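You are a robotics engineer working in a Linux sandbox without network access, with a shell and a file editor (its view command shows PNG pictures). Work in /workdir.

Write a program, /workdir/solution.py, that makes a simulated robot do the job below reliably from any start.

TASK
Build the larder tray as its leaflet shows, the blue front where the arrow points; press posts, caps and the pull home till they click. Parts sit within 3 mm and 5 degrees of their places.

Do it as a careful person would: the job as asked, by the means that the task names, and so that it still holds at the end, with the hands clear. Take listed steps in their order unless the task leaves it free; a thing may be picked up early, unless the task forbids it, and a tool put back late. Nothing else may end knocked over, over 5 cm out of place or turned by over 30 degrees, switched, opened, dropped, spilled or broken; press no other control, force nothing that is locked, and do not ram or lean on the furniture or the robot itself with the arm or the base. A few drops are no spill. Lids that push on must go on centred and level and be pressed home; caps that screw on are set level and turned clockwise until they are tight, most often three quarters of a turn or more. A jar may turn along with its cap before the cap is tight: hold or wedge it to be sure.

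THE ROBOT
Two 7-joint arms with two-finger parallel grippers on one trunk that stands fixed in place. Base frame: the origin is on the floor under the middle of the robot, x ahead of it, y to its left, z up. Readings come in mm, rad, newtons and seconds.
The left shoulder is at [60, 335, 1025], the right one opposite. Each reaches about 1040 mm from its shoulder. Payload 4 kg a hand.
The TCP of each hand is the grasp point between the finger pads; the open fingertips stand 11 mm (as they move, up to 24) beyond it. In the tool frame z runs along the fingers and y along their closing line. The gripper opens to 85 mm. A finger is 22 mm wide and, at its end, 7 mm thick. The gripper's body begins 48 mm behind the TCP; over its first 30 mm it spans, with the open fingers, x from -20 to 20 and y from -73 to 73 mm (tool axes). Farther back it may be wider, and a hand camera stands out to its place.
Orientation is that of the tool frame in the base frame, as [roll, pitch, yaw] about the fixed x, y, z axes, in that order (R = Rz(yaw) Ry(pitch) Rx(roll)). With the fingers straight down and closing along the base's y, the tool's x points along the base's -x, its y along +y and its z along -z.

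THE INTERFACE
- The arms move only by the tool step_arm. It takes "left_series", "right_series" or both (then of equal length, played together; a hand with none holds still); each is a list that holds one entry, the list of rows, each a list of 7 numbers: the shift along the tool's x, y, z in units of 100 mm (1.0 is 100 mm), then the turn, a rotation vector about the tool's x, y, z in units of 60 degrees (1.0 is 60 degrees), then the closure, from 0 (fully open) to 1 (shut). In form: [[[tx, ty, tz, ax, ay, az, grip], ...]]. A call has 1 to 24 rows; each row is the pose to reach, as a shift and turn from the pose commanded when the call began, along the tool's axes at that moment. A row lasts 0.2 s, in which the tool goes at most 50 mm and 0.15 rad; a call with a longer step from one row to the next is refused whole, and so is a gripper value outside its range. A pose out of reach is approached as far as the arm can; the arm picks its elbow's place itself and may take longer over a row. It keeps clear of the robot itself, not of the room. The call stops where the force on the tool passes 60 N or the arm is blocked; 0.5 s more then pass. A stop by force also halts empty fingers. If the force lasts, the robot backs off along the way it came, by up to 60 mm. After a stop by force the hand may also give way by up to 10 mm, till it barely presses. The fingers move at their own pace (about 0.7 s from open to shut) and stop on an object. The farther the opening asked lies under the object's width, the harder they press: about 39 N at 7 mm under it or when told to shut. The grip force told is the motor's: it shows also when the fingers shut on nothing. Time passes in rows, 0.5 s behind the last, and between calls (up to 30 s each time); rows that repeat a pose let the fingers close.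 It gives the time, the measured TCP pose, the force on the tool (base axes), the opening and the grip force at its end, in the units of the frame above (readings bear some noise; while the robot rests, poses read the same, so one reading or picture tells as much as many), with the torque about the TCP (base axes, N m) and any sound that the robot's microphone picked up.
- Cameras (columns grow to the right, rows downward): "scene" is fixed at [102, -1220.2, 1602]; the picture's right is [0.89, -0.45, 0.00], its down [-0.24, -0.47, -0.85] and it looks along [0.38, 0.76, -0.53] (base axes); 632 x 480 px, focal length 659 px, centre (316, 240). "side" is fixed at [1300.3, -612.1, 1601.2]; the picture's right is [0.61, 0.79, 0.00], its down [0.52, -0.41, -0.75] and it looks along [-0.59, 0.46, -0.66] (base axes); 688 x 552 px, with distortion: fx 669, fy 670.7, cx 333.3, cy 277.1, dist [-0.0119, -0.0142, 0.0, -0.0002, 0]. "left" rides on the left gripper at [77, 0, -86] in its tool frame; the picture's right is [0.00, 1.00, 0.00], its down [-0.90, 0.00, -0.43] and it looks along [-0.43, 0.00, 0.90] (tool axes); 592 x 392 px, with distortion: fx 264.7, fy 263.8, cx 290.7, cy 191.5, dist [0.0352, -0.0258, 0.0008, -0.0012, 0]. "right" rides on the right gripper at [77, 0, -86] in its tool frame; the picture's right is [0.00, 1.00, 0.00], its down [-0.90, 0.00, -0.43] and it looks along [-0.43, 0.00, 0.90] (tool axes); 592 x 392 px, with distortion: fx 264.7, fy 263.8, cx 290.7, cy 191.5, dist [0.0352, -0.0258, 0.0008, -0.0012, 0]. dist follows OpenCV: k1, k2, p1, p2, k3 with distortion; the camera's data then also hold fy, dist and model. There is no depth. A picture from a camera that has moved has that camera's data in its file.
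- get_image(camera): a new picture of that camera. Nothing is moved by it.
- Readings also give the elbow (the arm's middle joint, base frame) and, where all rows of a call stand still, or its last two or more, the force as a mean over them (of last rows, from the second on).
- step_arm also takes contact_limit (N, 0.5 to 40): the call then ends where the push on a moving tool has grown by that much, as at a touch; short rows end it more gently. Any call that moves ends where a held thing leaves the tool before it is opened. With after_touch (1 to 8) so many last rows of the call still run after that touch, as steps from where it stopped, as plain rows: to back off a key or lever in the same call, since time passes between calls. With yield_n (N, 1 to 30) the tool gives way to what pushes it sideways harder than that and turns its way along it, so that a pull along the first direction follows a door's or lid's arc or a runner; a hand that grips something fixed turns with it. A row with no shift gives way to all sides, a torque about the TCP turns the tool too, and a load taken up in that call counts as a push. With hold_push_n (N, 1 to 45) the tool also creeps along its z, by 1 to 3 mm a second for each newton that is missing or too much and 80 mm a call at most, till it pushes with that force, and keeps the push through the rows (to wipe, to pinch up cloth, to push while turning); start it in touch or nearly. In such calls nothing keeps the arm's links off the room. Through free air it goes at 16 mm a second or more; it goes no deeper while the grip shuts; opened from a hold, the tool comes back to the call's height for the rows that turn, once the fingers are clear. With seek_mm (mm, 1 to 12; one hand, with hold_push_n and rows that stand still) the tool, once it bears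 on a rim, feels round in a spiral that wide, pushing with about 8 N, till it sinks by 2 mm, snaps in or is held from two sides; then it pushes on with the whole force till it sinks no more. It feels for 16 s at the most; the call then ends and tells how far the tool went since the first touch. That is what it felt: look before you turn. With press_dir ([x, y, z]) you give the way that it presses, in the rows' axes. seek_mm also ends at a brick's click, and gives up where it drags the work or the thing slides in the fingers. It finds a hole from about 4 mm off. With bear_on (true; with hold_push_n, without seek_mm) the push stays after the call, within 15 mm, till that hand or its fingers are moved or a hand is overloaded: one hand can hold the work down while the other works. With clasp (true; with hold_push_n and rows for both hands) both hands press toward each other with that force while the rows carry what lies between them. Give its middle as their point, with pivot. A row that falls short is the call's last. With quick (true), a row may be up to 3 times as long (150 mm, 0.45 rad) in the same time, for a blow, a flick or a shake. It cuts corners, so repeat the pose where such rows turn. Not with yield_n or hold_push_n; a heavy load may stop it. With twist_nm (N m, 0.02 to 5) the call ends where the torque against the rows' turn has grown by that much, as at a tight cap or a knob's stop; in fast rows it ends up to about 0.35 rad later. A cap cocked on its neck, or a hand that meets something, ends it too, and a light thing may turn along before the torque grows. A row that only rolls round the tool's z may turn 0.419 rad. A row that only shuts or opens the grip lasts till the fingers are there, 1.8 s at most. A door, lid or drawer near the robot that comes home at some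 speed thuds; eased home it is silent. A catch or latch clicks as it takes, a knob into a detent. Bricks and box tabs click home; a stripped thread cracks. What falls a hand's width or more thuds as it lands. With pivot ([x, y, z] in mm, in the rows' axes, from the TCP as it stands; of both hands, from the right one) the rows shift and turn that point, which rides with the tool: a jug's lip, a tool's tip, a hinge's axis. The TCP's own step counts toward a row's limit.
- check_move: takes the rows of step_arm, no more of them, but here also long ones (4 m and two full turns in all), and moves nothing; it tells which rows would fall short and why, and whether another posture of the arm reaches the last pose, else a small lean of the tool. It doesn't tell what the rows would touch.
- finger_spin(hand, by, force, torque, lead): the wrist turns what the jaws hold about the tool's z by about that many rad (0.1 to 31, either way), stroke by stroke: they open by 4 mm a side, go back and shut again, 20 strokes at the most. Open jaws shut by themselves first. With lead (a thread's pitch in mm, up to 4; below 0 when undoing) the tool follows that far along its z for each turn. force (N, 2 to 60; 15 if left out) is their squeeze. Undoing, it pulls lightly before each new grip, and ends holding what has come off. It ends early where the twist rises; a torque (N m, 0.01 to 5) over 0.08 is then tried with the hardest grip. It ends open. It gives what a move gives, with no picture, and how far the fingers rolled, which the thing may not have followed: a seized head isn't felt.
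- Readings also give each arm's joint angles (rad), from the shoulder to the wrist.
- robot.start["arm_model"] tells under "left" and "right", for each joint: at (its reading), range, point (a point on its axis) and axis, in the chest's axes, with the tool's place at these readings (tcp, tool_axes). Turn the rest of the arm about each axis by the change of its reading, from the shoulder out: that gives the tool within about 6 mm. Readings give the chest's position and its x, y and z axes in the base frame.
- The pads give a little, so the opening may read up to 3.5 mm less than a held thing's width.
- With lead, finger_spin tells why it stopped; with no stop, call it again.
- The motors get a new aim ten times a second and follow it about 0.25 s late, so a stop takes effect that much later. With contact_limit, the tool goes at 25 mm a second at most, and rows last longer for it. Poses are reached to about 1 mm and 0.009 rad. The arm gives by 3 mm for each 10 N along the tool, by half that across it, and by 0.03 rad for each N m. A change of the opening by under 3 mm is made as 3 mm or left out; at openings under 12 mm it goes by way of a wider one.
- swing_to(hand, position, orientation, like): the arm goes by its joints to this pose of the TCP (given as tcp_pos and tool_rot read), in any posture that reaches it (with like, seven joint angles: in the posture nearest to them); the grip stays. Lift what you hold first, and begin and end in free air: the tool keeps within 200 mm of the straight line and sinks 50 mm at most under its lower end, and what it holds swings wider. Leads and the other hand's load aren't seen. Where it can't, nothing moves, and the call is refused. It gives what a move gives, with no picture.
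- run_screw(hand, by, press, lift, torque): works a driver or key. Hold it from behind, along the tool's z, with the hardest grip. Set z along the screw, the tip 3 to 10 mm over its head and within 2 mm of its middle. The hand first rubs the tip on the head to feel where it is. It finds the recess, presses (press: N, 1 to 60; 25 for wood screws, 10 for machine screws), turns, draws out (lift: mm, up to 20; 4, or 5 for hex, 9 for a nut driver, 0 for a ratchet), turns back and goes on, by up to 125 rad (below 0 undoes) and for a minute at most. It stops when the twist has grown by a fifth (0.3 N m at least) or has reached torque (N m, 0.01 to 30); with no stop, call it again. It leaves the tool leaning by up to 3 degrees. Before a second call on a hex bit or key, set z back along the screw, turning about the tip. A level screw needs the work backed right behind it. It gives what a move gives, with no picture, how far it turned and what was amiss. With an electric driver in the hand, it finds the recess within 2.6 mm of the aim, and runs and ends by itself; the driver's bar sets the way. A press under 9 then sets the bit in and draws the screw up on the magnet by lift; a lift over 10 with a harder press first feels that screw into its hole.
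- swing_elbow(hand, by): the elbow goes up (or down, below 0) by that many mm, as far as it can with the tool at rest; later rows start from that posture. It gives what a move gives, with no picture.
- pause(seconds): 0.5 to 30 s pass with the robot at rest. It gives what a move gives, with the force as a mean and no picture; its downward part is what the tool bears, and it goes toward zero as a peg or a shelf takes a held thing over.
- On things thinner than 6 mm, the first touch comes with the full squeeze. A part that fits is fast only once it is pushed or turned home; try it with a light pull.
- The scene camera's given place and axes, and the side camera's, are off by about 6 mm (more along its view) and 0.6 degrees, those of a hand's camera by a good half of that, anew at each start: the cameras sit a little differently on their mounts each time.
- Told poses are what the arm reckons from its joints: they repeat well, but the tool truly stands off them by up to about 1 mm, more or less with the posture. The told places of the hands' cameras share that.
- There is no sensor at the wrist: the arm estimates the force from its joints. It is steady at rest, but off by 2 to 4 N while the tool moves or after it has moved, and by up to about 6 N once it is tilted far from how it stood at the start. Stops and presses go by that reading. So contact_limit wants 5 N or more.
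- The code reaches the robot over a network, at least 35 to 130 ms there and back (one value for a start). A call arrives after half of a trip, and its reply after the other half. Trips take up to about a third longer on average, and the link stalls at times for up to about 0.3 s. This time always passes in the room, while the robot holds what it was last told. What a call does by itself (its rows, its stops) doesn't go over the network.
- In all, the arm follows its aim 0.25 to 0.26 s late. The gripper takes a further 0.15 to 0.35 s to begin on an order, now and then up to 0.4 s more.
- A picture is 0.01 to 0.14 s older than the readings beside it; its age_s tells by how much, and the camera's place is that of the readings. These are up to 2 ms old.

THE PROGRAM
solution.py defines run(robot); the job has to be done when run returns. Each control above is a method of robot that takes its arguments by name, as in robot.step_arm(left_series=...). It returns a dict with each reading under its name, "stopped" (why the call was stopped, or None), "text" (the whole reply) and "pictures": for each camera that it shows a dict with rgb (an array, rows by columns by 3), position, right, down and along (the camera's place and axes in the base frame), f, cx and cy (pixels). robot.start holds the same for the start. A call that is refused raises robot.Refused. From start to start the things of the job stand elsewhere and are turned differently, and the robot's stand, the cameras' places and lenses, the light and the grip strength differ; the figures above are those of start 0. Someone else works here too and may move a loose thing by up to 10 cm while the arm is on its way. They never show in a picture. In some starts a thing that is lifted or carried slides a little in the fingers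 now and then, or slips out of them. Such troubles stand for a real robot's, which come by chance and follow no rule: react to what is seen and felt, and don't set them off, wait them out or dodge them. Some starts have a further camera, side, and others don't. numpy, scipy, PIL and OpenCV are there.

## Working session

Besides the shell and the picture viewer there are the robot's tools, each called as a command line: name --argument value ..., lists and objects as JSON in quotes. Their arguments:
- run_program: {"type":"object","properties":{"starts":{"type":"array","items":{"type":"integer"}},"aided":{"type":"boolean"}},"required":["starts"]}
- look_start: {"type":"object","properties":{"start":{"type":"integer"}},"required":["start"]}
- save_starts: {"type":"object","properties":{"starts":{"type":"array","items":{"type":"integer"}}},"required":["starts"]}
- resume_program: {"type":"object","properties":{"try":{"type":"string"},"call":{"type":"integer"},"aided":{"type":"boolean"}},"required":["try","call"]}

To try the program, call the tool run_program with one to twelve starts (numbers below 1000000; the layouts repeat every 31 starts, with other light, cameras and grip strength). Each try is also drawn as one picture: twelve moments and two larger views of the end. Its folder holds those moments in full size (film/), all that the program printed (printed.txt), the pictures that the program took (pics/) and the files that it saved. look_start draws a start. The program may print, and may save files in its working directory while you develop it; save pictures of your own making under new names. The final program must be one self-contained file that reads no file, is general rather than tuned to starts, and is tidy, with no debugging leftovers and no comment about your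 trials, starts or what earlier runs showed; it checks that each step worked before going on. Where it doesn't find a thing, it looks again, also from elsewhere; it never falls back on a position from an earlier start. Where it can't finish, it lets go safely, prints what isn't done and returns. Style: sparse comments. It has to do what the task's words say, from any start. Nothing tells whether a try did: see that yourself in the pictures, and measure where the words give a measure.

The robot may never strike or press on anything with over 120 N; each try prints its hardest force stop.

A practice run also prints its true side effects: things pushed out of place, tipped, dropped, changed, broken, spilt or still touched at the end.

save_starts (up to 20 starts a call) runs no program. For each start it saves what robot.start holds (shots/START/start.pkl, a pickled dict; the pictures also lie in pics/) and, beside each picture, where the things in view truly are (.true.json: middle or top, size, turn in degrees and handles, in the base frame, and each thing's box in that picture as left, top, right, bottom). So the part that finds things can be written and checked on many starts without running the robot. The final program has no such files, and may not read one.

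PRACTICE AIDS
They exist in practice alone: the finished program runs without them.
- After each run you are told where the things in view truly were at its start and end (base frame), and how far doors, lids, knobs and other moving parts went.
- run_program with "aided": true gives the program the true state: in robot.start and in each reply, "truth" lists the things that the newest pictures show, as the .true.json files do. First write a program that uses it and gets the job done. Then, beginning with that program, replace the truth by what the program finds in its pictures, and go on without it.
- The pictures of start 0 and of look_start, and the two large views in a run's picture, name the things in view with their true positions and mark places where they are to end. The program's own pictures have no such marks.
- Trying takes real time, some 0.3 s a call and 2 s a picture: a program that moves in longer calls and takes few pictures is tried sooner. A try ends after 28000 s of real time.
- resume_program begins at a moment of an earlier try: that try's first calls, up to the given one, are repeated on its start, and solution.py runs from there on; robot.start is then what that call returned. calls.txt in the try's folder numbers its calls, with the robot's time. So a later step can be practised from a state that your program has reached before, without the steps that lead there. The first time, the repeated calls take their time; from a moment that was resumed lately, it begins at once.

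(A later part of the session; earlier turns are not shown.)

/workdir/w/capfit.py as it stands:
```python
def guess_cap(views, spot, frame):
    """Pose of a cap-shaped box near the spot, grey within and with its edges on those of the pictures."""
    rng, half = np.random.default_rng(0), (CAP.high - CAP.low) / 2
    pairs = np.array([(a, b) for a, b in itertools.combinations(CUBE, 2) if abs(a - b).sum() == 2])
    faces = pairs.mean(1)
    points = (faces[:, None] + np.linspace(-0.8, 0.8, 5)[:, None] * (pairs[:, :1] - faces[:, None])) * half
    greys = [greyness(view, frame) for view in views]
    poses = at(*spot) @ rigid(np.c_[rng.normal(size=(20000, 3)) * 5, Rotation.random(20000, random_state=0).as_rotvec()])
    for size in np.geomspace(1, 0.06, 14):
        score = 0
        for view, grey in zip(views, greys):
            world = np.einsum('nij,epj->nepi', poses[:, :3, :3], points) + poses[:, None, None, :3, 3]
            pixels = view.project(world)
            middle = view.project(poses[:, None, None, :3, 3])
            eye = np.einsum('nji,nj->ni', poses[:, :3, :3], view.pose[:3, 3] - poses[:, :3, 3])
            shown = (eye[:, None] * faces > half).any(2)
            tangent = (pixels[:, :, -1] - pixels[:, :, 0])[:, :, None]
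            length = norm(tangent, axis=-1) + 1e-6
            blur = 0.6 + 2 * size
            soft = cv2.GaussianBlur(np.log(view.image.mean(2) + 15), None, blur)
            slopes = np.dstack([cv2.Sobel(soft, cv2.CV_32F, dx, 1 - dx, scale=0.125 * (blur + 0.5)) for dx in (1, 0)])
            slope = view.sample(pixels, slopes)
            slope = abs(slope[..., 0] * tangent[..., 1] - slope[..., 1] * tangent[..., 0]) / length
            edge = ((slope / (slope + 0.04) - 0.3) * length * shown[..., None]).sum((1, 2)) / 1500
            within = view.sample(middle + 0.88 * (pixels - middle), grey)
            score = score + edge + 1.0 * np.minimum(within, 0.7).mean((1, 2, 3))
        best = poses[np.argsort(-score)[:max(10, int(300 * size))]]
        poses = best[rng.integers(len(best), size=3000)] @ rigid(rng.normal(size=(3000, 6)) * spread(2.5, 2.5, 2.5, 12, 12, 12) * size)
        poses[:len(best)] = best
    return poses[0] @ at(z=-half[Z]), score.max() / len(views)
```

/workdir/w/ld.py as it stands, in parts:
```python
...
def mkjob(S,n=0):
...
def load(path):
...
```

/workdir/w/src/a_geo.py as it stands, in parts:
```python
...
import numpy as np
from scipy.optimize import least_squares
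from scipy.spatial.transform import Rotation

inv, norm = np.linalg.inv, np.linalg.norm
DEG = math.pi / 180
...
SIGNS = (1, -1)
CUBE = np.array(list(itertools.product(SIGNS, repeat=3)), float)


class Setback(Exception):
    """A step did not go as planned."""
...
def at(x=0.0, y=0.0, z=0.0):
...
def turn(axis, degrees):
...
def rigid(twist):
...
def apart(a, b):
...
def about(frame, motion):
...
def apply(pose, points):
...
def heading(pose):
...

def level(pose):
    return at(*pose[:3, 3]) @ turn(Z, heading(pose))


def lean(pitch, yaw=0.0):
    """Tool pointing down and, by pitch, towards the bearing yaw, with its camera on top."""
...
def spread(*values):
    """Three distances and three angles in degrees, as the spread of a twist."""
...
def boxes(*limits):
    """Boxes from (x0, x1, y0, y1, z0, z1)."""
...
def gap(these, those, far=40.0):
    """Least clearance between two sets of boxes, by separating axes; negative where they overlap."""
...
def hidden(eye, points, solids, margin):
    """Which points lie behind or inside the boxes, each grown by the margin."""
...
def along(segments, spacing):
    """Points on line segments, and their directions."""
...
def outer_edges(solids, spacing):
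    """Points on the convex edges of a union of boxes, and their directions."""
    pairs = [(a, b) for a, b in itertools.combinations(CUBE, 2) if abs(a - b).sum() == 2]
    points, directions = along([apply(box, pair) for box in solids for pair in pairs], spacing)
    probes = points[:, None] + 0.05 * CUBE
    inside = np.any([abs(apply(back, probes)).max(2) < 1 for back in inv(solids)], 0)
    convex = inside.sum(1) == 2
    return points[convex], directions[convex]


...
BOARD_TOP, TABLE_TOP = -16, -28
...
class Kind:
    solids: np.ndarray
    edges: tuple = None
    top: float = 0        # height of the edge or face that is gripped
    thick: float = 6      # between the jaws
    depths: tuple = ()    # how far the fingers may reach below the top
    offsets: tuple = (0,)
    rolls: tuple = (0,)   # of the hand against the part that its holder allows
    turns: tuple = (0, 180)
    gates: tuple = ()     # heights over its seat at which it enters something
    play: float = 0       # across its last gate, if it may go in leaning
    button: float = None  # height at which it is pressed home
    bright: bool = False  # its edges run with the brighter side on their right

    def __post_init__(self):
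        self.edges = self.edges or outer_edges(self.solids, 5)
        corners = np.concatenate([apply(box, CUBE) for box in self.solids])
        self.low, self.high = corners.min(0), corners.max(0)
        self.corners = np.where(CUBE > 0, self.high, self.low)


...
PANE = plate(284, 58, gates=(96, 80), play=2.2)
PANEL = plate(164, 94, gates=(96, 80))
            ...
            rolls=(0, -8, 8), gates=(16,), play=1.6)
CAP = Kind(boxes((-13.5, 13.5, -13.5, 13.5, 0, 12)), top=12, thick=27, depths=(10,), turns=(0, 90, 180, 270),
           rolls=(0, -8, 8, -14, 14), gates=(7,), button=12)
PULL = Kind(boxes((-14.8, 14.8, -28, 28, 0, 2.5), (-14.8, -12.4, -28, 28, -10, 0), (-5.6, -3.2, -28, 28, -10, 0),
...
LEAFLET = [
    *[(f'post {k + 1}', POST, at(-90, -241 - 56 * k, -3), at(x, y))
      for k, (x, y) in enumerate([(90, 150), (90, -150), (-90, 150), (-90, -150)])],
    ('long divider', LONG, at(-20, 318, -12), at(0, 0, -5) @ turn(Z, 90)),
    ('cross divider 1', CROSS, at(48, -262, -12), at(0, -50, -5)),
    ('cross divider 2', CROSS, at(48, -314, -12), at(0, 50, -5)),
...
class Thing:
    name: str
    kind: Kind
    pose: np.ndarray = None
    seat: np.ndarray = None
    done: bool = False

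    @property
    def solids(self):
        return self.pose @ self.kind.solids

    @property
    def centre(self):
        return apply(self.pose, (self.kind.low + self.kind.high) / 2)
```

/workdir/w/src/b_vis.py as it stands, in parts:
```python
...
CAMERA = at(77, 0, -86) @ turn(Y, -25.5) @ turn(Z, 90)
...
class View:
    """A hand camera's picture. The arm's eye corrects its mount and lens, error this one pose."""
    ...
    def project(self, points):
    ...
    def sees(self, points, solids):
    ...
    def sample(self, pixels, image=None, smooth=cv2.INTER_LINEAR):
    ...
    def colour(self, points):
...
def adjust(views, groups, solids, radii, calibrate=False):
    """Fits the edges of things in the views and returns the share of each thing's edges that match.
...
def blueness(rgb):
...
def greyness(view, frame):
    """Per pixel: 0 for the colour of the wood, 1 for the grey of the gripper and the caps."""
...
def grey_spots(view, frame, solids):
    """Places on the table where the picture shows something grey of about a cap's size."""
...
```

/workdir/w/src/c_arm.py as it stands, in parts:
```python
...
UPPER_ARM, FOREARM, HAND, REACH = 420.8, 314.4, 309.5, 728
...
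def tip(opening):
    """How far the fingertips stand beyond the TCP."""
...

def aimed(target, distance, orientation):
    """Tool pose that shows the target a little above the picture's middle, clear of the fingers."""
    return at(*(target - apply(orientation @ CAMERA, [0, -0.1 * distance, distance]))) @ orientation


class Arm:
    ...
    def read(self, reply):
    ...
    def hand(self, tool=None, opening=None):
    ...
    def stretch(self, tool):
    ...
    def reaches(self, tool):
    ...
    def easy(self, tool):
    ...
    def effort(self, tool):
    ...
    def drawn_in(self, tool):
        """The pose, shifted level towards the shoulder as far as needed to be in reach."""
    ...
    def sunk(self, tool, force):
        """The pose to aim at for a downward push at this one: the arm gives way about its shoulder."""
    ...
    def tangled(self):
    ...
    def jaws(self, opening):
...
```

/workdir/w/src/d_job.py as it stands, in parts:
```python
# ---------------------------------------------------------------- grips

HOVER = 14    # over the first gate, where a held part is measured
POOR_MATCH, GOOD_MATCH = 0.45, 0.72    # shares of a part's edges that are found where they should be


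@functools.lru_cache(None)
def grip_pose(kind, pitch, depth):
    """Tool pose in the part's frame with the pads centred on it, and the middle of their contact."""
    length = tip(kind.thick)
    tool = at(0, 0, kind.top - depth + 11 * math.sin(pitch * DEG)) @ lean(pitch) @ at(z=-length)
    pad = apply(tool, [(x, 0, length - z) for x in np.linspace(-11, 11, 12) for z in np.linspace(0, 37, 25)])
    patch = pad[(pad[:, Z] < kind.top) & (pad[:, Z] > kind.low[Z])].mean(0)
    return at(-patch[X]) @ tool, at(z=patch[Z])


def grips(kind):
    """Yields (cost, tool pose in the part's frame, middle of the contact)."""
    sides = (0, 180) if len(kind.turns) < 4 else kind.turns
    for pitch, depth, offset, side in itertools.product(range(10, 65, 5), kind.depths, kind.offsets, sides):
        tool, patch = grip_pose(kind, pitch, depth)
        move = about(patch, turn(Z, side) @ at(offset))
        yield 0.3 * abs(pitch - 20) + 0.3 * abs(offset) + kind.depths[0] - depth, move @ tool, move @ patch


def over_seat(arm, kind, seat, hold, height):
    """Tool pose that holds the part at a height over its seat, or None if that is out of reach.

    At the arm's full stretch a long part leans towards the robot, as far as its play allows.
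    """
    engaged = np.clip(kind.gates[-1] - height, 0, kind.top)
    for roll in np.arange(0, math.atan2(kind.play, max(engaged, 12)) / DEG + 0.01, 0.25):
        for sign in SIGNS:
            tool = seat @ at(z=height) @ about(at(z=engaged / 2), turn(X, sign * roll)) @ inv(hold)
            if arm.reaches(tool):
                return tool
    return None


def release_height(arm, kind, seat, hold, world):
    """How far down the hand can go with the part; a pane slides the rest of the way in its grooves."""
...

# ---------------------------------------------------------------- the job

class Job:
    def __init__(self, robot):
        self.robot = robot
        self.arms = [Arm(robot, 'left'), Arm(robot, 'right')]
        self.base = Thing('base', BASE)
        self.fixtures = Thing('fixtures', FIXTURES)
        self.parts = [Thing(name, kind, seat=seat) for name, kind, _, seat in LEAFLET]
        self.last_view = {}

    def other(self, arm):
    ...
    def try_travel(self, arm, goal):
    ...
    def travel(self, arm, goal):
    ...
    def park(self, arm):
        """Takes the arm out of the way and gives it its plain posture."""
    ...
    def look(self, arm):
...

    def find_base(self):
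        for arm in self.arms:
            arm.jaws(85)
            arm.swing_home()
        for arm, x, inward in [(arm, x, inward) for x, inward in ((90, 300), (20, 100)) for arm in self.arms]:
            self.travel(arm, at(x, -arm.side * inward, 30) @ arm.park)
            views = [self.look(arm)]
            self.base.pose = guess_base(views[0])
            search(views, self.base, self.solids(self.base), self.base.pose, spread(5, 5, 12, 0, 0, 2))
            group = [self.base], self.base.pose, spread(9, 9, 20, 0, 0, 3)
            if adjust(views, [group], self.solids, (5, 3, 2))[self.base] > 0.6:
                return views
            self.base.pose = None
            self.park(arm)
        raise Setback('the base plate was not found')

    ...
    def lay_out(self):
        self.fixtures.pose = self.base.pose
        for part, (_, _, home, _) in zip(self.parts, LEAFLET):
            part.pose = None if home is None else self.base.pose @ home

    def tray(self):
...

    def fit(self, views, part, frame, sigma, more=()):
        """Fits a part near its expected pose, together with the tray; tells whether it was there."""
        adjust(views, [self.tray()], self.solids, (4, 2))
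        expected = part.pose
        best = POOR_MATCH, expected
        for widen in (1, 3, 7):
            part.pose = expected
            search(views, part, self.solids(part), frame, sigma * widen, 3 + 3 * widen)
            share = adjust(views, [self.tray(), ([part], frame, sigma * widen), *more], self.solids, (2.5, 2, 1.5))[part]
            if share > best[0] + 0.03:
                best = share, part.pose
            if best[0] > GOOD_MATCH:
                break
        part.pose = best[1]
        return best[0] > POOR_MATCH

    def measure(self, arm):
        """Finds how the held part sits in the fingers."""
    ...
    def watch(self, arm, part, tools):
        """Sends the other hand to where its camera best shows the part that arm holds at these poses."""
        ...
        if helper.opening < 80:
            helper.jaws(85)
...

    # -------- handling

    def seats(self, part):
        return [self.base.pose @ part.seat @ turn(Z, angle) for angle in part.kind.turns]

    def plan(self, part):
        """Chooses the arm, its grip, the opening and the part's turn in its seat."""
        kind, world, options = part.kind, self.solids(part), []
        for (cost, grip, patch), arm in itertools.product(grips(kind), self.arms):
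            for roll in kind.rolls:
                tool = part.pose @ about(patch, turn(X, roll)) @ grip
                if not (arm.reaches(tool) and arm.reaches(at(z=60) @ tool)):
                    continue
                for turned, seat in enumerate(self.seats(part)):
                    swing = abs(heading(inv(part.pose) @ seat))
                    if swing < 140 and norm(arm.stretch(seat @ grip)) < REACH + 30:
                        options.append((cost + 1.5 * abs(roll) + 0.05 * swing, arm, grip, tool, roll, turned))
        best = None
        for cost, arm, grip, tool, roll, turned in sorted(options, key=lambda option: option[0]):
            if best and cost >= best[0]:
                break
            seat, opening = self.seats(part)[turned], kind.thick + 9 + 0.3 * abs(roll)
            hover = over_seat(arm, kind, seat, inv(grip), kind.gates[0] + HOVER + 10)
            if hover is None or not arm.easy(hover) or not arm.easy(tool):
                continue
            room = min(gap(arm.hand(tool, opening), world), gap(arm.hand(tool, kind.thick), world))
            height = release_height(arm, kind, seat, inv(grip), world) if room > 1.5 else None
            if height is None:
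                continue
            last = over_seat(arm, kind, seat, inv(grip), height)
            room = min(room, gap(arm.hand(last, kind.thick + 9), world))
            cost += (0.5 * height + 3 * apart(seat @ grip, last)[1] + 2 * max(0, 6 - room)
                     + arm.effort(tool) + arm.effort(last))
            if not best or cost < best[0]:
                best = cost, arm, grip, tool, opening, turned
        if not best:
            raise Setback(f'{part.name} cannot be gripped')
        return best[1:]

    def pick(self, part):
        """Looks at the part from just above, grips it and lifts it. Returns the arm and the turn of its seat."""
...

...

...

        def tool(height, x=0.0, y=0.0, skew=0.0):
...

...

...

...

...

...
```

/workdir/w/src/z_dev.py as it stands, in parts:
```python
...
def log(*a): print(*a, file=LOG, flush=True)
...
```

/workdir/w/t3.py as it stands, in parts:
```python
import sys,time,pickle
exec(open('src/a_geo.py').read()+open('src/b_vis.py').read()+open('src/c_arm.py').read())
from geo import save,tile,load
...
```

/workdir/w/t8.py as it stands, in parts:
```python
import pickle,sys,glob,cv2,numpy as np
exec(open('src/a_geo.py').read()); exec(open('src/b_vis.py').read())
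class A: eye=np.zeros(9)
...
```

```bash
cd /workdir/w; cp -r src src_v1; python3 - <<'E'
import re
s=open('src/a_geo.py').read()
s=s.replace("from scipy.optimize import least_squares\n","")
s=s.replace("""CUBE = np.array(list(itertools.product(SIGNS, repeat=3)), float)
""","""CUBE = np.array(list(itertools.product(SIGNS, repeat=3)), float)
CUBE_EDGES = np.array([(a, b) for a, b in itertools.combinations(CUBE, 2) if abs(a - b).sum() == 2])
""")
s=s.replace("""    pairs = [(a, b) for a, b in itertools.combinations(CUBE, 2) if abs(a - b).sum() == 2]
    points, directions = along([apply(box, pair) for box in solids for pair in pairs], spacing)""","""    points, directions = along([edge for box in solids for edge in apply(box, CUBE_EDGES)], spacing)""")
s=s.replace("""    offsets: tuple = (0,)
""","""    offsets: tuple = (0,)
    pitches: range = range(10, 65, 5)
""")
s=s.replace("""CAP = Kind(boxes((-13.5, 13.5, -13.5, 13.5, 0, 12)), top=12, thick=27, depths=(10,), turns=(0, 90, 180, 270),
           rolls=(0, -8, 8, -14, 14), gates=(7,), button=12)""","""CAP = Kind(boxes((-13.1, 13.1, -13.1, 13.1, 0, 12)), top=12, thick=27, depths=(10, 7), offsets=(0, -4, 4),
           pitches=range(-60, 61, 10), rolls=(0, -8, 8), turns=(0, 90, 180, 270), gates=(7,), button=12)
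CAP_FLIP = about(at(z=6), turn(X, 180))""")
s=s.replace("""def level(pose):
    return at(*pose[:3, 3]) @ turn(Z, heading(pose))


""","")
s=s.replace("""    seat: np.ndarray = None
    done: bool = False
""","""    home: np.ndarray = None    # in its holder, and
    seat: np.ndarray = None    # in the tray, both in the kit's frame
    snapped: bool = False
    done: bool = False
""")
open('src/a_geo.py','w').write(s)

s=open('src/b_vis.py').read()
s+='''

def guess_cap(views, spot, frame):
    """Pose of a cap-shaped box near the spot that is grey within and whose edges lie on those of the pictures."""
    rng, half, faces = np.random.default_rng(0), (CAP.high - CAP.low) / 2, CUBE_EDGES.mean(1)
    points = (faces[:, None] + np.linspace(-0.8, 0.8, 5)[:, None] * (CUBE_EDGES[:, :1] - faces[:, None])) * half
    greys = [greyness(view, frame) for view in views]
    poses = at(*spot) @ rigid(np.c_[rng.normal(size=(20000, 3)) * 5, Rotation.random(20000, random_state=0).as_rotvec()])
    for size in np.geomspace(1, 0.06, 14):
        axes, centres, score = poses[:, :3, :3], poses[:, :3, 3], 0
        for view, grey in zip(views, greys):
            pixels = view.project(np.einsum('nij,epj->nepi', axes, points) + centres[:, None, None])
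            middle = view.project(centres[:, None, None])
            shown = (np.einsum('nji,nj->ni', axes, view.pose[:3, 3] - centres)[:, None] * faces > half).any(2)
            tangent = pixels[:, :, -1:] - pixels[:, :, :1]
            length = norm(tangent, axis=-1) + 1e-6
            soft = cv2.GaussianBlur(np.log(view.image.mean(2) + 15), None, 0.6 + 2 * size)
            slope = view.sample(pixels, np.dstack(np.gradient(soft)) * np.float32(1.1 + 2 * size))
            slope = abs(slope[..., 1] * tangent[..., 1] - slope[..., 0] * tangent[..., 0]) / length
            score += ((slope / (slope + 0.04) - 0.3) * length * shown[..., None]).sum((1, 2)) / 1500
            score += np.minimum(view.sample(middle + 0.88 * (pixels - middle), grey), 0.7).mean((1, 2, 3))
        best = poses[np.argsort(-score)[:max(10, int(300 * size))]]
        shake = rigid(rng.normal(size=(3000, 6)) * spread(2.5, 2.5, 2.5, 12, 12, 12) * size)
        poses = np.concatenate([best, best[rng.integers(len(best), size=3000)] @ shake])
    return poses[0] @ at(z=-half[Z])


def right_way_up(views, pose):
    """The cap's pose or its flipped one, by whether the face that is seen best has the hole."""
    def facing(pair):
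        eye = apply(inv(pair[1]), pair[0].pose[:3, 3])
        return eye[Z] / norm(eye)
    view, pose = max(itertools.product(views, (pose, pose @ CAP_FLIP)), key=facing)
    face = view.colour(apply(pose, [[(x, y, CAP.top) for x in range(-7, 8)] for y in range(-7, 8)])).mean(2)
    dark, usual = np.percentile(cv2.blur(face, (2, 2)), (6, 70))
    return pose @ CAP_FLIP if dark < 0.75 * usual else pose
'''
open('src/b_vis.py','w').write(s)

s=open('src/c_arm.py').read()
s=s.replace("""def aimed(target""","""def above(tool, height):
    \"\"\"The pose, raised in the plane of the finger pads.\"\"\"
    up = np.array([0, 0, 1]) - tool[Z, Y] * tool[:3, Y]
    return at(*height * up / norm(up)) @ tool


def aimed(target""")
open('src/c_arm.py','w').write(s)
E
cat > t12.py <<'E'
exec(open('ld.py').read())
OUT=pickle.load(open('capposes.pkl','rb'))
for st in (5,20,9,30,4):
    D=pickle.load(open(f'../runs/020_start{st}/caps.pkl','rb')); job=mkjob(D['state']); B=job.base.pose
    for k,(spot,vs) in enumerate(D['caps']):
        views=[View(job.arms[a=='right'],l,hh) for a,l,hh in vs]; R=[]
        pose=OUT[st,k]
        for v in views:
            for p in (pose,pose@CAP_FLIP):
                e=apply(inv(p),v.pose[:3,3]); c=e[2]/norm(e)
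                if c>0.2:
                    face = v.colour(apply(p, [[(x, y, CAP.top) for x in range(-7, 8)] for y in range(-7, 8)])).mean(2)
                    dark, usual = np.percentile(cv2.blur(face, (2, 2)), (6, 70)); R.append(f'{c:.2f}:{dark/usual:.2f}')
        print(st,k,R,right_way_up(views,pose)[:3,2], np.array(apart(guess_cap(views,spot,B)@at(z=6),pose@at(z=6)))[0].round(1) if k==0 else '')
E
python3 t12.py
```

```text
5 0 ['0.98:0.48', '0.87:0.12', '0.88:0.22'] [ 0.    0.04 -1.  ] 2.0
5 1 ['0.51:0.94'] [-1.   -0.02  0.  ] 
5 2 ['0.99:0.96', '0.99:0.91', '0.91:0.97'] [ 0.07 -0.06  1.  ] 
5 3 ['0.99:0.97', '0.98:0.92', '0.94:0.98'] [0.05 0.07 1.  ] 
20 0 ['0.23:0.83', '0.50:0.92'] [-1.    0.01 -0.02] 1.6
20 1 ['0.98:0.91', '0.94:0.95', '0.95:0.95'] [ 0.   -0.01  1.  ] 
20 2 ['0.99:0.95', '0.99:0.94', '0.93:0.97'] [-0.    0.1   0.99] 
20 3 ['0.88:0.97', '0.88:0.97', '0.96:0.96'] [ 0.01 -0.48  0.88] 
9 0 ['0.99:0.96', '0.81:0.98', '0.99:0.92'] [ 0.01 -0.    1.  ] 1.9
9 1 ['0.84:0.92', '0.95:0.98', '0.71:0.97'] [ 0.02 -0.55  0.83] 
9 2 ['0.88:0.97', '0.96:0.98', '0.76:0.91'] [ 0.01 -0.54  0.84] 
9 3 ['0.75:0.88', '0.96:0.97', '0.97:0.96'] [ 0.01 -0.57  0.82] 
30 0 ['0.74:0.97', '0.97:0.98', '0.88:0.98'] [-0.56  0.04  0.83] 1.5
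30 1 ['0.98:0.97', '1.00:0.91', '0.91:0.99'] [ 0.1 -0.   1. ] 
30 2 ['1.00:0.97', '0.98:0.96', '0.96:0.97'] [-0.    0.09  1.  ] 
30 3 ['0.99:0.95', '0.99:0.98', '0.99:0.94'] [ 0.05 -0.01  1.  ] 
4 0 ['0.69:0.97', '0.96:0.92', '0.84:0.96'] [-0.63  0.02  0.78] 2.8
4 1 ['0.71:0.98', '0.96:0.90', '0.86:0.95'] [-0.6  0.   0.8] 
4 2 ['1.00:0.96', '0.79:0.97', '0.98:0.93'] [-0.03 -0.12  0.99] 
4 3 ['0.81:0.98', '0.95:0.98', '0.68:0.97'] [ 0.01 -0.57  0.82] 
```

```bash
cd /workdir/w; python3 - <<'E'
s=open('src/d_job.py').read()
head='''# ---------------------------------------------------------------- grips

HOVER = 14    # over the first gate, where a held part is measured
POOR_MATCH, GOOD_MATCH = 0.45, 0.72    # shares of a part's edges that are found where they should be
LOOKOUTS = [(-150, -330), (-150, -60), (20, -470), (160, 0), (140, -330), (-150, 300), (20, 470), (140, 330)]


@dataclass
class Plan:
    cost: float
    arm: Arm
    approach: np.ndarray    # tool pose in the part's frame, before and
    grip: np.ndarray        # after the jaws have shut
    opening: float
    goal: np.ndarray


@functools.lru_cache(None)
def grip_pose(kind, pitch, depth):
    """Tool pose in the part's frame with the pads centred on it, and the middle of their contact."""
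    length = tip(kind.thick)
    tool = at(0, 0, kind.top - depth + 11 * abs(math.sin(pitch * DEG))) @ lean(pitch) @ at(z=-length)
    pad = apply(tool, [(x, 0, length - z) for x in np.linspace(-11, 11, 12) for z in np.linspace(0, 37, 25)])
    patch = pad[(pad[:, Z] < kind.top) & (pad[:, Z] > kind.low[Z])].mean(0)
    return at(-patch[X]) @ tool, at(z=patch[Z])


def grips(kind):
    """Yields (cost, tool pose in the part's frame, middle of the contact)."""
    sides = [turn(Z, angle) for angle in ((0, 180) if len(kind.turns) < 4 else kind.turns)]
    sides += [CAP_FLIP @ side for side in sides if kind is CAP]
    for pitch, depth, offset, side in itertools.product(kind.pitches, kind.depths, kind.offsets, sides):
        tool, patch = grip_pose(kind, pitch, depth)
        move = side @ at(offset)
        yield 0.3 * abs(pitch - 20) + 0.3 * abs(offset) + kind.depths[0] - depth, move @ tool, move @ patch


def over_seat(arm, kind, seat, hold, height):
    """Tool pose that holds the part at a height over its seat, or None if that is out of reach.

    At the arm's full stretch a long part leans towards the robot, as far as its play allows.
    """
    engaged = np.clip(kind.gates[-1] - height, 0, kind.top)
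    for roll in np.arange(0, math.atan2(kind.play, max(engaged, 12)) / DEG + 0.01, 0.25):
        for sign in SIGNS:
            tool = at(z=height) @ seat @ about(at(z=engaged / 2), turn(X, sign * roll)) @ inv(hold)
            if arm.reaches(tool):
                return tool
    return None


def release_height(arm, kind, seat, hold, world):
    """How far down the hand can go with the part; a pane slides the rest of the way in its grooves."""
    for height in range(0, 66 if kind is PANE else 1, 3):
        tool = over_seat(arm, kind, seat, hold, height)
        if tool is not None and gap(arm.hand(tool, kind.thick + 9), world) > (5 if kind is PANE else 1.5):
            return height
    return None


def delivery_cost(arm, kind, seat, grip, world):
    hover = over_seat(arm, kind, seat, inv(grip), kind.gates[0] + HOVER + 10)
    height = release_height(arm, kind, seat, inv(grip), world) if hover is not None and arm.easy(hover) else None
    if height is None:
        return math.inf
    last = over_seat(arm, kind, seat, inv(grip), height)
    room = gap(arm.hand(last, kind.thick + 9), world)
    return 0.5 * height + 3 * apart(seat @ grip, last)[1] + 2 * max(0, 6 - room) + arm.effort(last)


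'''
i=s.index('# ---------------------------------------------------------------- the job'); j=s.index('    # -------- handling')
mid=s[i:j]
mid=mid.replace("[Thing(name, kind, seat=seat) for name, kind, _, seat in LEAFLET]","[Thing(name, kind, None, home, seat) for name, kind, home, seat in LEAFLET]")
mid=mid.replace("""        for part, (_, _, home, _) in zip(self.parts, LEAFLET):
            part.pose = None if home is None else self.base.pose @ home
""","""        for part in self.parts:
            if part.done or part.home is not None:
                part.pose = self.base.pose @ (part.seat if part.done else part.home)
""")
mid=mid.replace("sigma, more=()):","sigma):").replace(", *more]","]")
mid=mid.replace("""    def find_base(self):""","""    def overlook(self, point, distance):
        \"\"\"A picture of the place from above, by the nearer hand if it can get there.\"\"\"
        for arm in sorted(self.arms, key=lambda arm: norm(arm.shoulder - point)):
            self.park(self.other(arm))
            for pitch in (20, 35):
                if self.try_travel(arm, arm.drawn_in(aimed(point, distance, lean(pitch)))):
                    return self.look(arm)
        raise Setback('no hand can look over the table')

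    def close_ups(self, point):
        \"\"\"Pictures of a small thing from up to three sides.\"\"\"
        world, options, views, rays = self.solids(), [], [], []
        world = world[norm(world[:, :3, 3] - point, axis=1) > 15]
        for arm, bearing, roll, pitch in itertools.product(self.arms, (-50, -25, 0, 25, 50), (-35, 0, 35), (5, 25, 45, 60)):
            tool = aimed(point, 160, turn(Z, bearing) @ turn(X, roll) @ lean(pitch))
            eye = (tool @ CAMERA)[:3, 3]
            if (arm.easy(tool) and gap(arm.hand(tool, 85), world) > 20
                    and not hidden(eye, point + CUBE * [12, 12, 2] + [0, 0, 3], world, 0).any()):
                options.append((arm, tool, (eye - point) / norm(eye - point)))

        def cost(option):
            arm, tool, ray = option
            distance, angle = apart(arm.aim, tool)
            alike = sum(max(0, 55 - math.acos(min(1, ray @ other)) / DEG) for other in rays)
            return arm.effort(tool) + 0.05 * distance + 0.1 * angle + 60 * abs(ray[Z] - 0.83) + alike

        while options and len(views) < 3:
            options.sort(key=cost)
            arm, tool, ray = options.pop(0)
            if self.try_travel(arm, tool):
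                if arm.opening < 80:
                    arm.jaws(85)
                views.append(self.look(arm))
                rays.append(ray)
        return views

    def locate_cap(self, spot):
        \"\"\"The pose of the cap that lies at the spot, or None.\"\"\"
        views = self.close_ups(spot)
        if len(views) < 2:
            return None
        cap = Thing('cap', CAP, guess_cap(views, spot, self.base.pose))
        share = adjust(views, [([cap], cap.pose, spread(2, 2, 2, 4, 4, 4))], self.solids, (2.5, 2, 1.5))[cap]
        drop = min(np.arange(-6, 6.1, 0.25), key=lambda z: abs(gap(at(z=-z) @ cap.solids, self.solids())))
        return right_way_up(views, at(z=-drop) @ cap.pose) if share > 0.55 and abs(drop) < 5 else None

    def loose_caps(self):
        \"\"\"Looks over the table for the caps whose place is not known; returns those whose place then is.\"\"\"
        caps = [part for part in self.parts if part.kind is CAP and not part.done]
        lost = [cap for cap in caps if cap.pose is None]
        for x, y in LOOKOUTS:
            if lost:
                view = self.overlook(apply(self.base.pose, [x, y, BOARD_TOP]), 330)
                for spot in grey_spots(view, self.base.pose, self.solids()):
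                    if lost and all(norm(cap.centre - spot) > 20 for cap in caps if cap not in lost):
                        lost[0].pose = self.locate_cap(spot)
                        lost = [cap for cap in caps if cap.pose is None]
        return [cap for cap in caps if cap not in lost]

    def sort_panels(self):
        \"\"\"Takes the bluer of the two panels for the front.\"\"\"
        back, front = panels = [part for part in self.parts if part.kind is PANEL]
        view = self.overlook((back.centre + front.centre) / 2 + [-40, 0, 40], 200)
        face = [(x, 3 * side, z) for x in range(-70, 71, 10) for side in SIGNS for z in range(10, 91, 10)]
        tints = []
        for panel in panels:
            points = apply(panel.pose, face)
            shown = view.sees(points, self.solids(panel)) & ~hidden(view.pose[:3, 3], points, panel.solids, -0.5)
            tints.append(np.median(blueness(view.colour(points[shown]))))
        if tints[0] > tints[1]:
            back.home, front.home, back.pose, front.pose = front.home, back.home, front.pose, back.pose

    def find_base(self):""")
tail='''    # -------- handling

    def seats(self, part):
        return [(0, part.seat @ turn(Z, angle)) for angle in part.kind.turns]

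    def resting_places(self):
        """Free places on the board for a cap: upright or, at a price, on its edge."""
        turns = [turn(Z, angle) for angle in CAP.turns]
        on_edge = [a @ at(6, 0, CAP.high[X]) @ turn(Y, -90) @ b for a in turns for b in turns]
        spots = [at(-150, y, BOARD_TOP) for y in range(-360, 361, 60)]
        return [(price + 0.04 * abs(spot[1, 3] - best), spot @ pose) for spot in spots
                if gap(self.base.pose @ spot @ boxes((-25, 25, -38, 38, 2, 30)), self.solids()) > 0
                for price, best, poses in ((0, 0, turns), (60, -300, on_edge)) for pose in poses]

    def plan(self, part, goals, world=None):
        """The easiest way to take the part to one of the goals, each a price and a pose in the kit's frame."""
        kind, options, best = part.kind, [], Plan(math.inf, *[None] * 5)
        world = self.solids(part) if world is None else world
        for (cost, grip, patch), arm, roll in itertools.product(grips(kind), self.arms, kind.rolls):
            tool = part.pose @ about(patch, turn(X, roll)) @ grip
            if tool[Z, Z] < -0.3 and arm.easy(tool) and arm.reaches(above(tool, 60)):
                options.append((cost + 1.5 * abs(roll) + arm.effort(tool), arm, tool, grip, kind.thick + 9 + 0.3 * abs(roll)))
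        for first, arm, tool, grip, opening in sorted(options, key=lambda option: option[0]):
            if first >= best.cost:
                break
            room = min(gap(arm.hand(above(tool, up), width), world) for up, width in ((0, opening), (0, kind.thick), (25, opening)))
            for price, goal in goals if room > 1.5 else ():
                seat = self.base.pose @ goal
                if (seat @ grip)[Z, Z] < -0.3 and norm(arm.stretch(seat @ grip)) < REACH + 30:
                    swing = apart(tool, seat @ grip)[1]
                    cost = first + 2 * max(0, 6 - room) + price + 0.05 * swing
                    cost += delivery_cost(arm, kind, seat, grip, world) if swing < 140 and cost < best.cost else math.inf
                    if cost < best.cost:
                        best = Plan(cost, arm, inv(part.pose) @ tool, grip, opening, goal)
        return best

    def pick(self, part, goals):
        """Looks at the part from just above, grips it and lifts it. Returns the arm and the goal it suits."""
        sigma = spread(1.2, 1.2, 0.3, 0.3, 0.3, 1) if part.kind is CAP else spread(2.5, 1.5, 0.3, 0, 0, 0.7)
        for _ in range(3):
            plan, before = self.plan(part, goals), part.pose
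            arm = plan.arm
            if not arm:
                raise Setback(f'{part.name} cannot be gripped')
            self.park(self.other(arm))
            if arm.tangled():
                self.park(arm)
            self.travel(arm, above(part.pose @ plan.approach, 60))
            arm.jaws(plan.opening)
            if not self.fit([self.look(arm)], part, at(*part.centre) if part.kind is CAP else part.pose, sigma):
                raise Setback(f'{part.name} was not found')
            if max(apart(before, part.pose)) < 5:
                break
        tool = part.pose @ plan.approach
        arm.move(above(tool, 30), speed=20, rest=0)
        if arm.move(tool, speed=10, contact_limit=10):
            raise Setback(f'the fingers met something at {part.name}')
        arm.jaws(0)
        if not -3.5 < arm.opening - part.kind.thick < 1:
            arm.jaws(plan.opening)
            raise Setback(f'{part.name} was missed')
        arm.load, arm.hold = part, inv(plan.grip)
        if arm.move(at(z=28) @ arm.aim, speed=10, contact_limit=8):
            arm.move(tool, speed=5, touching=True)
            self.let_go(arm)
            raise Setback(f'{part.name} is stuck')
        return arm, plan.goal

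    def height(self, part, goal):
        """How far the higher end of the part stands over the goal."""
        ends = [(x, 0, 0) for x in (part.kind.low[X], part.kind.high[X])]
        return apply(inv(self.base.pose @ goal) @ part.pose, ends)[:, Z].max()

    def place(self, arm, goal, gates):
        """Lowers the held part to the goal, seeing that it passes each gate, and lets go."""
        part, kind = arm.load, arm.load.kind

        def tool(height, x=0.0, y=0.0, skew=0.0):
            seat = self.base.pose @ goal @ at(x, y) @ turn(Z, skew / max(kind.high[X], 40) / DEG)
            pose = over_seat(arm, kind, seat, arm.hold, height)
            return arm.drawn_in(at(z=height) @ seat @ inv(arm.hold)) if pose is None else pose

        def passed(gate):
            self.measure(arm)
            return self.height(part, goal) < gate - 1.8

        hover, lowest = max(gates, default=8) + HOVER, min(gates, default=8) - 5
        self.travel(arm, tool(hover))
        self.watch(arm, part, [tool(hover), tool(lowest)])
        for _ in range(3):
            self.measure(arm)
            distance, angle = apart(arm.aim, tool(hover))
            arm.move(tool(hover), speed=10)
            if distance < 2.5 and angle < 1:
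                break
        for gate in gates:
            for attempt in range(8):
                if attempt:
                    arm.move(at(z=7) @ arm.aim, speed=4, rest=0)
                arm.move(tool(gate + 2), speed=8, rest=2)
                arm.move(tool(gate - 5), speed=1.5, touching=True)
                if passed(gate):
                    break
                if attempt:
                    sizes = np.linspace(0.5, 1.5 + 0.4 * attempt, 22)
                    arm.move(*[tool(gate - 4.5, s * math.cos(k + attempt), s * math.sin(k + attempt), s * math.sin(0.45 * k))
                               for k, s in enumerate(sizes)], tool(gate - 4.5), touching=True)
                    if passed(gate):
                        break
            else:
                raise Setback(f'{part.name} does not go in')
        end = release_height(arm, kind, self.base.pose @ goal, arm.hold, self.solids(part))
        end = end or (-1 if kind is not PANE or end == 0 else lowest - 7)
        arm.move(*[tool(h) for h in np.linspace(lowest, end, 3 + int((lowest - end) / 5))], speed=8, touching=True)
        self.let_go(arm)
        part.pose = self.base.pose @ goal

    def let_go(self, arm):
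        opening, arm.load = arm.load.kind.thick + 9, None
        arm.jaws(opening)
        arm.move(arm.drawn_in(above(arm.aim, 50)), speed=15)

    def check(self, part):
        """Looks whether the part sits in its seat."""
        if not self.fit([self.look(arm) for arm in self.arms], part, part.pose, spread(1, 1, 2, 1.5, 1, 0.5)):
            raise Setback(f'{part.name} is not in its place')
        distance, angle = apart(self.base.pose @ part.seat, part.pose)
        if distance > 2.2 or angle > 4 or self.height(part, part.seat) > 2:
            raise Setback(f'{part.name} does not sit right')

    def press(self, arm, part):
        """Presses on the part with shut fingertips till it clicks."""
        point, world = apply(part.pose, [0, 0, part.kind.button]), self.solids(part)
        tools = [at(*point) @ lean(pitch, heading(self.base.pose) + yaw) @ at(11, 0, -tip(0))
                 for pitch in range(15, 55, 5) for yaw in (0, -45 * arm.side, -90 * arm.side)]
        tool = min((t for t in tools if arm.easy(at(z=25) @ t) and arm.reaches(t) and gap(arm.hand(t, 0), world) > 1.5),
                   key=lambda t: apart(arm.aim, t)[1], default=None)
        if tool is None:
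            raise Setback(f'{part.name} cannot be pressed')
        self.travel(arm, at(z=25) @ tool)
        arm.jaws(0)
        arm.move(at(z=2) @ tool, speed=8)
        light = arm.sunk(tool, 9)
        arm.move(light, speed=3, touching=True)
        for force in range(17, 53, 5):
            if not arm.snapped:
                arm.move(*[arm.sunk(tool, force)] * 2, light, speed=49, touching=True)
        arm.move(at(z=1) @ tool, at(z=40) @ tool, speed=10)
        if not arm.snapped:
            raise Setback(f'{part.name} did not click')

    # -------- the steps

    def regrip(self, cap):
        """Sets a cap down in a better place or position."""
        self.place(*self.pick(cap, self.resting_places()), gates=())
        spot, cap.pose = cap.centre, None
        cap.pose = self.locate_cap(spot)

    def clear_caps(self):
        """Moves the caps that no hand could take once the tray stands."""
        tray = self.base.pose @ boxes((-110, 110, -170, 170, 0, 110))
        world = np.concatenate([self.fixtures.solids, tray])
        for cap in self.loose_caps():
            if not self.plan(cap, self.resting_places(), world).arm:
                self.regrip(cap)

    def choose_cap(self, part):
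        """The caps are all alike: lets the one that is easiest to bring to this seat be the part."""
        for _ in range(4):
            costs = {cap: self.plan(cap, self.seats(part)).cost for cap in self.loose_caps()}
            if not costs:
                raise Setback(f'{part.name} was not found')
            cap = min(costs, key=costs.get)
            if costs[cap] < math.inf:
                part.pose, cap.pose = cap.pose, part.pose
                return
            self.regrip(max(costs, key=lambda cap: cap.pose[Z, Z]))
        raise Setback(f'{part.name} cannot be brought to its post')

    def mount(self, part):
        if part.kind is CAP:
            self.choose_cap(part)
        arm, part.seat = self.pick(part, self.seats(part))
        arm.snapped = False
        self.place(arm, part.seat, part.kind.gates)
        self.check(part)
        if part.kind.button:
            if not arm.snapped:
                self.press(arm, part)
            part.pose = self.base.pose @ part.seat
        part.done = True

'''
open('src/d_job.py','w').write(head+mid+tail)
s=open('src/a_geo.py').read().replace("    snapped: bool = False\n",""); open('src/a_geo.py','w').write(s)
E
cat t4.py
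```

```text
import sys,time,pickle,glob
exec(''.join(open(f).read() for f in sorted(glob.glob('src/[a-y]_*.py'))))
np.set_printoptions(precision=1,suppress=True,linewidth=200)
class Rb: start=pickle.load(open('../shots/0/start.pkl','rb'))
for yc in map(int,sys.argv[1:]):
    job=Job(Rb); job.base.pose=at(715,yc,768); job.lay_out(); print('yc',yc)
    for p in job.parts:
        if p.pose is None: p.pose=job.base.pose@at(-155,-280,-16)@turn(Z,20)
        t=time.time()
        try:
            arm,grip,tool,op,turned=job.plan(p)
            W=job.solids(p); S=job.seats(p)[turned]; h=release_height(arm,p.kind,S,inv(grip),W); e=over_seat(arm,p.kind,S,inv(grip),h); hv=over_seat(arm,p.kind,S,inv(grip),p.kind.gates[0]+HOVER)
            print(f'{p.name:16s} {arm.name:5s} pitch {math.acos(-grip[2,2])/DEG:.0f} head {heading(tool):.0f}->{heading(e):.0f} tcp {grip[:3,3]} roll {apart(p.pose@grip,tool)[1]:.0f} / {apart(S@grip,hv)[1]:.1f} {apart(S@grip,e)[1]:.1f} h {h} strain {np.array(arm.strain(tool))} {np.array(arm.strain(e))} room {gap(arm.hand(tool,op),W):.1f} {gap(arm.hand(e,p.kind.thick+9),W):.1f} {time.time()-t:.1f}s')
        except Setback as e: print(e)
        p.pose=job.seats(p)[0]; p.done=True
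```

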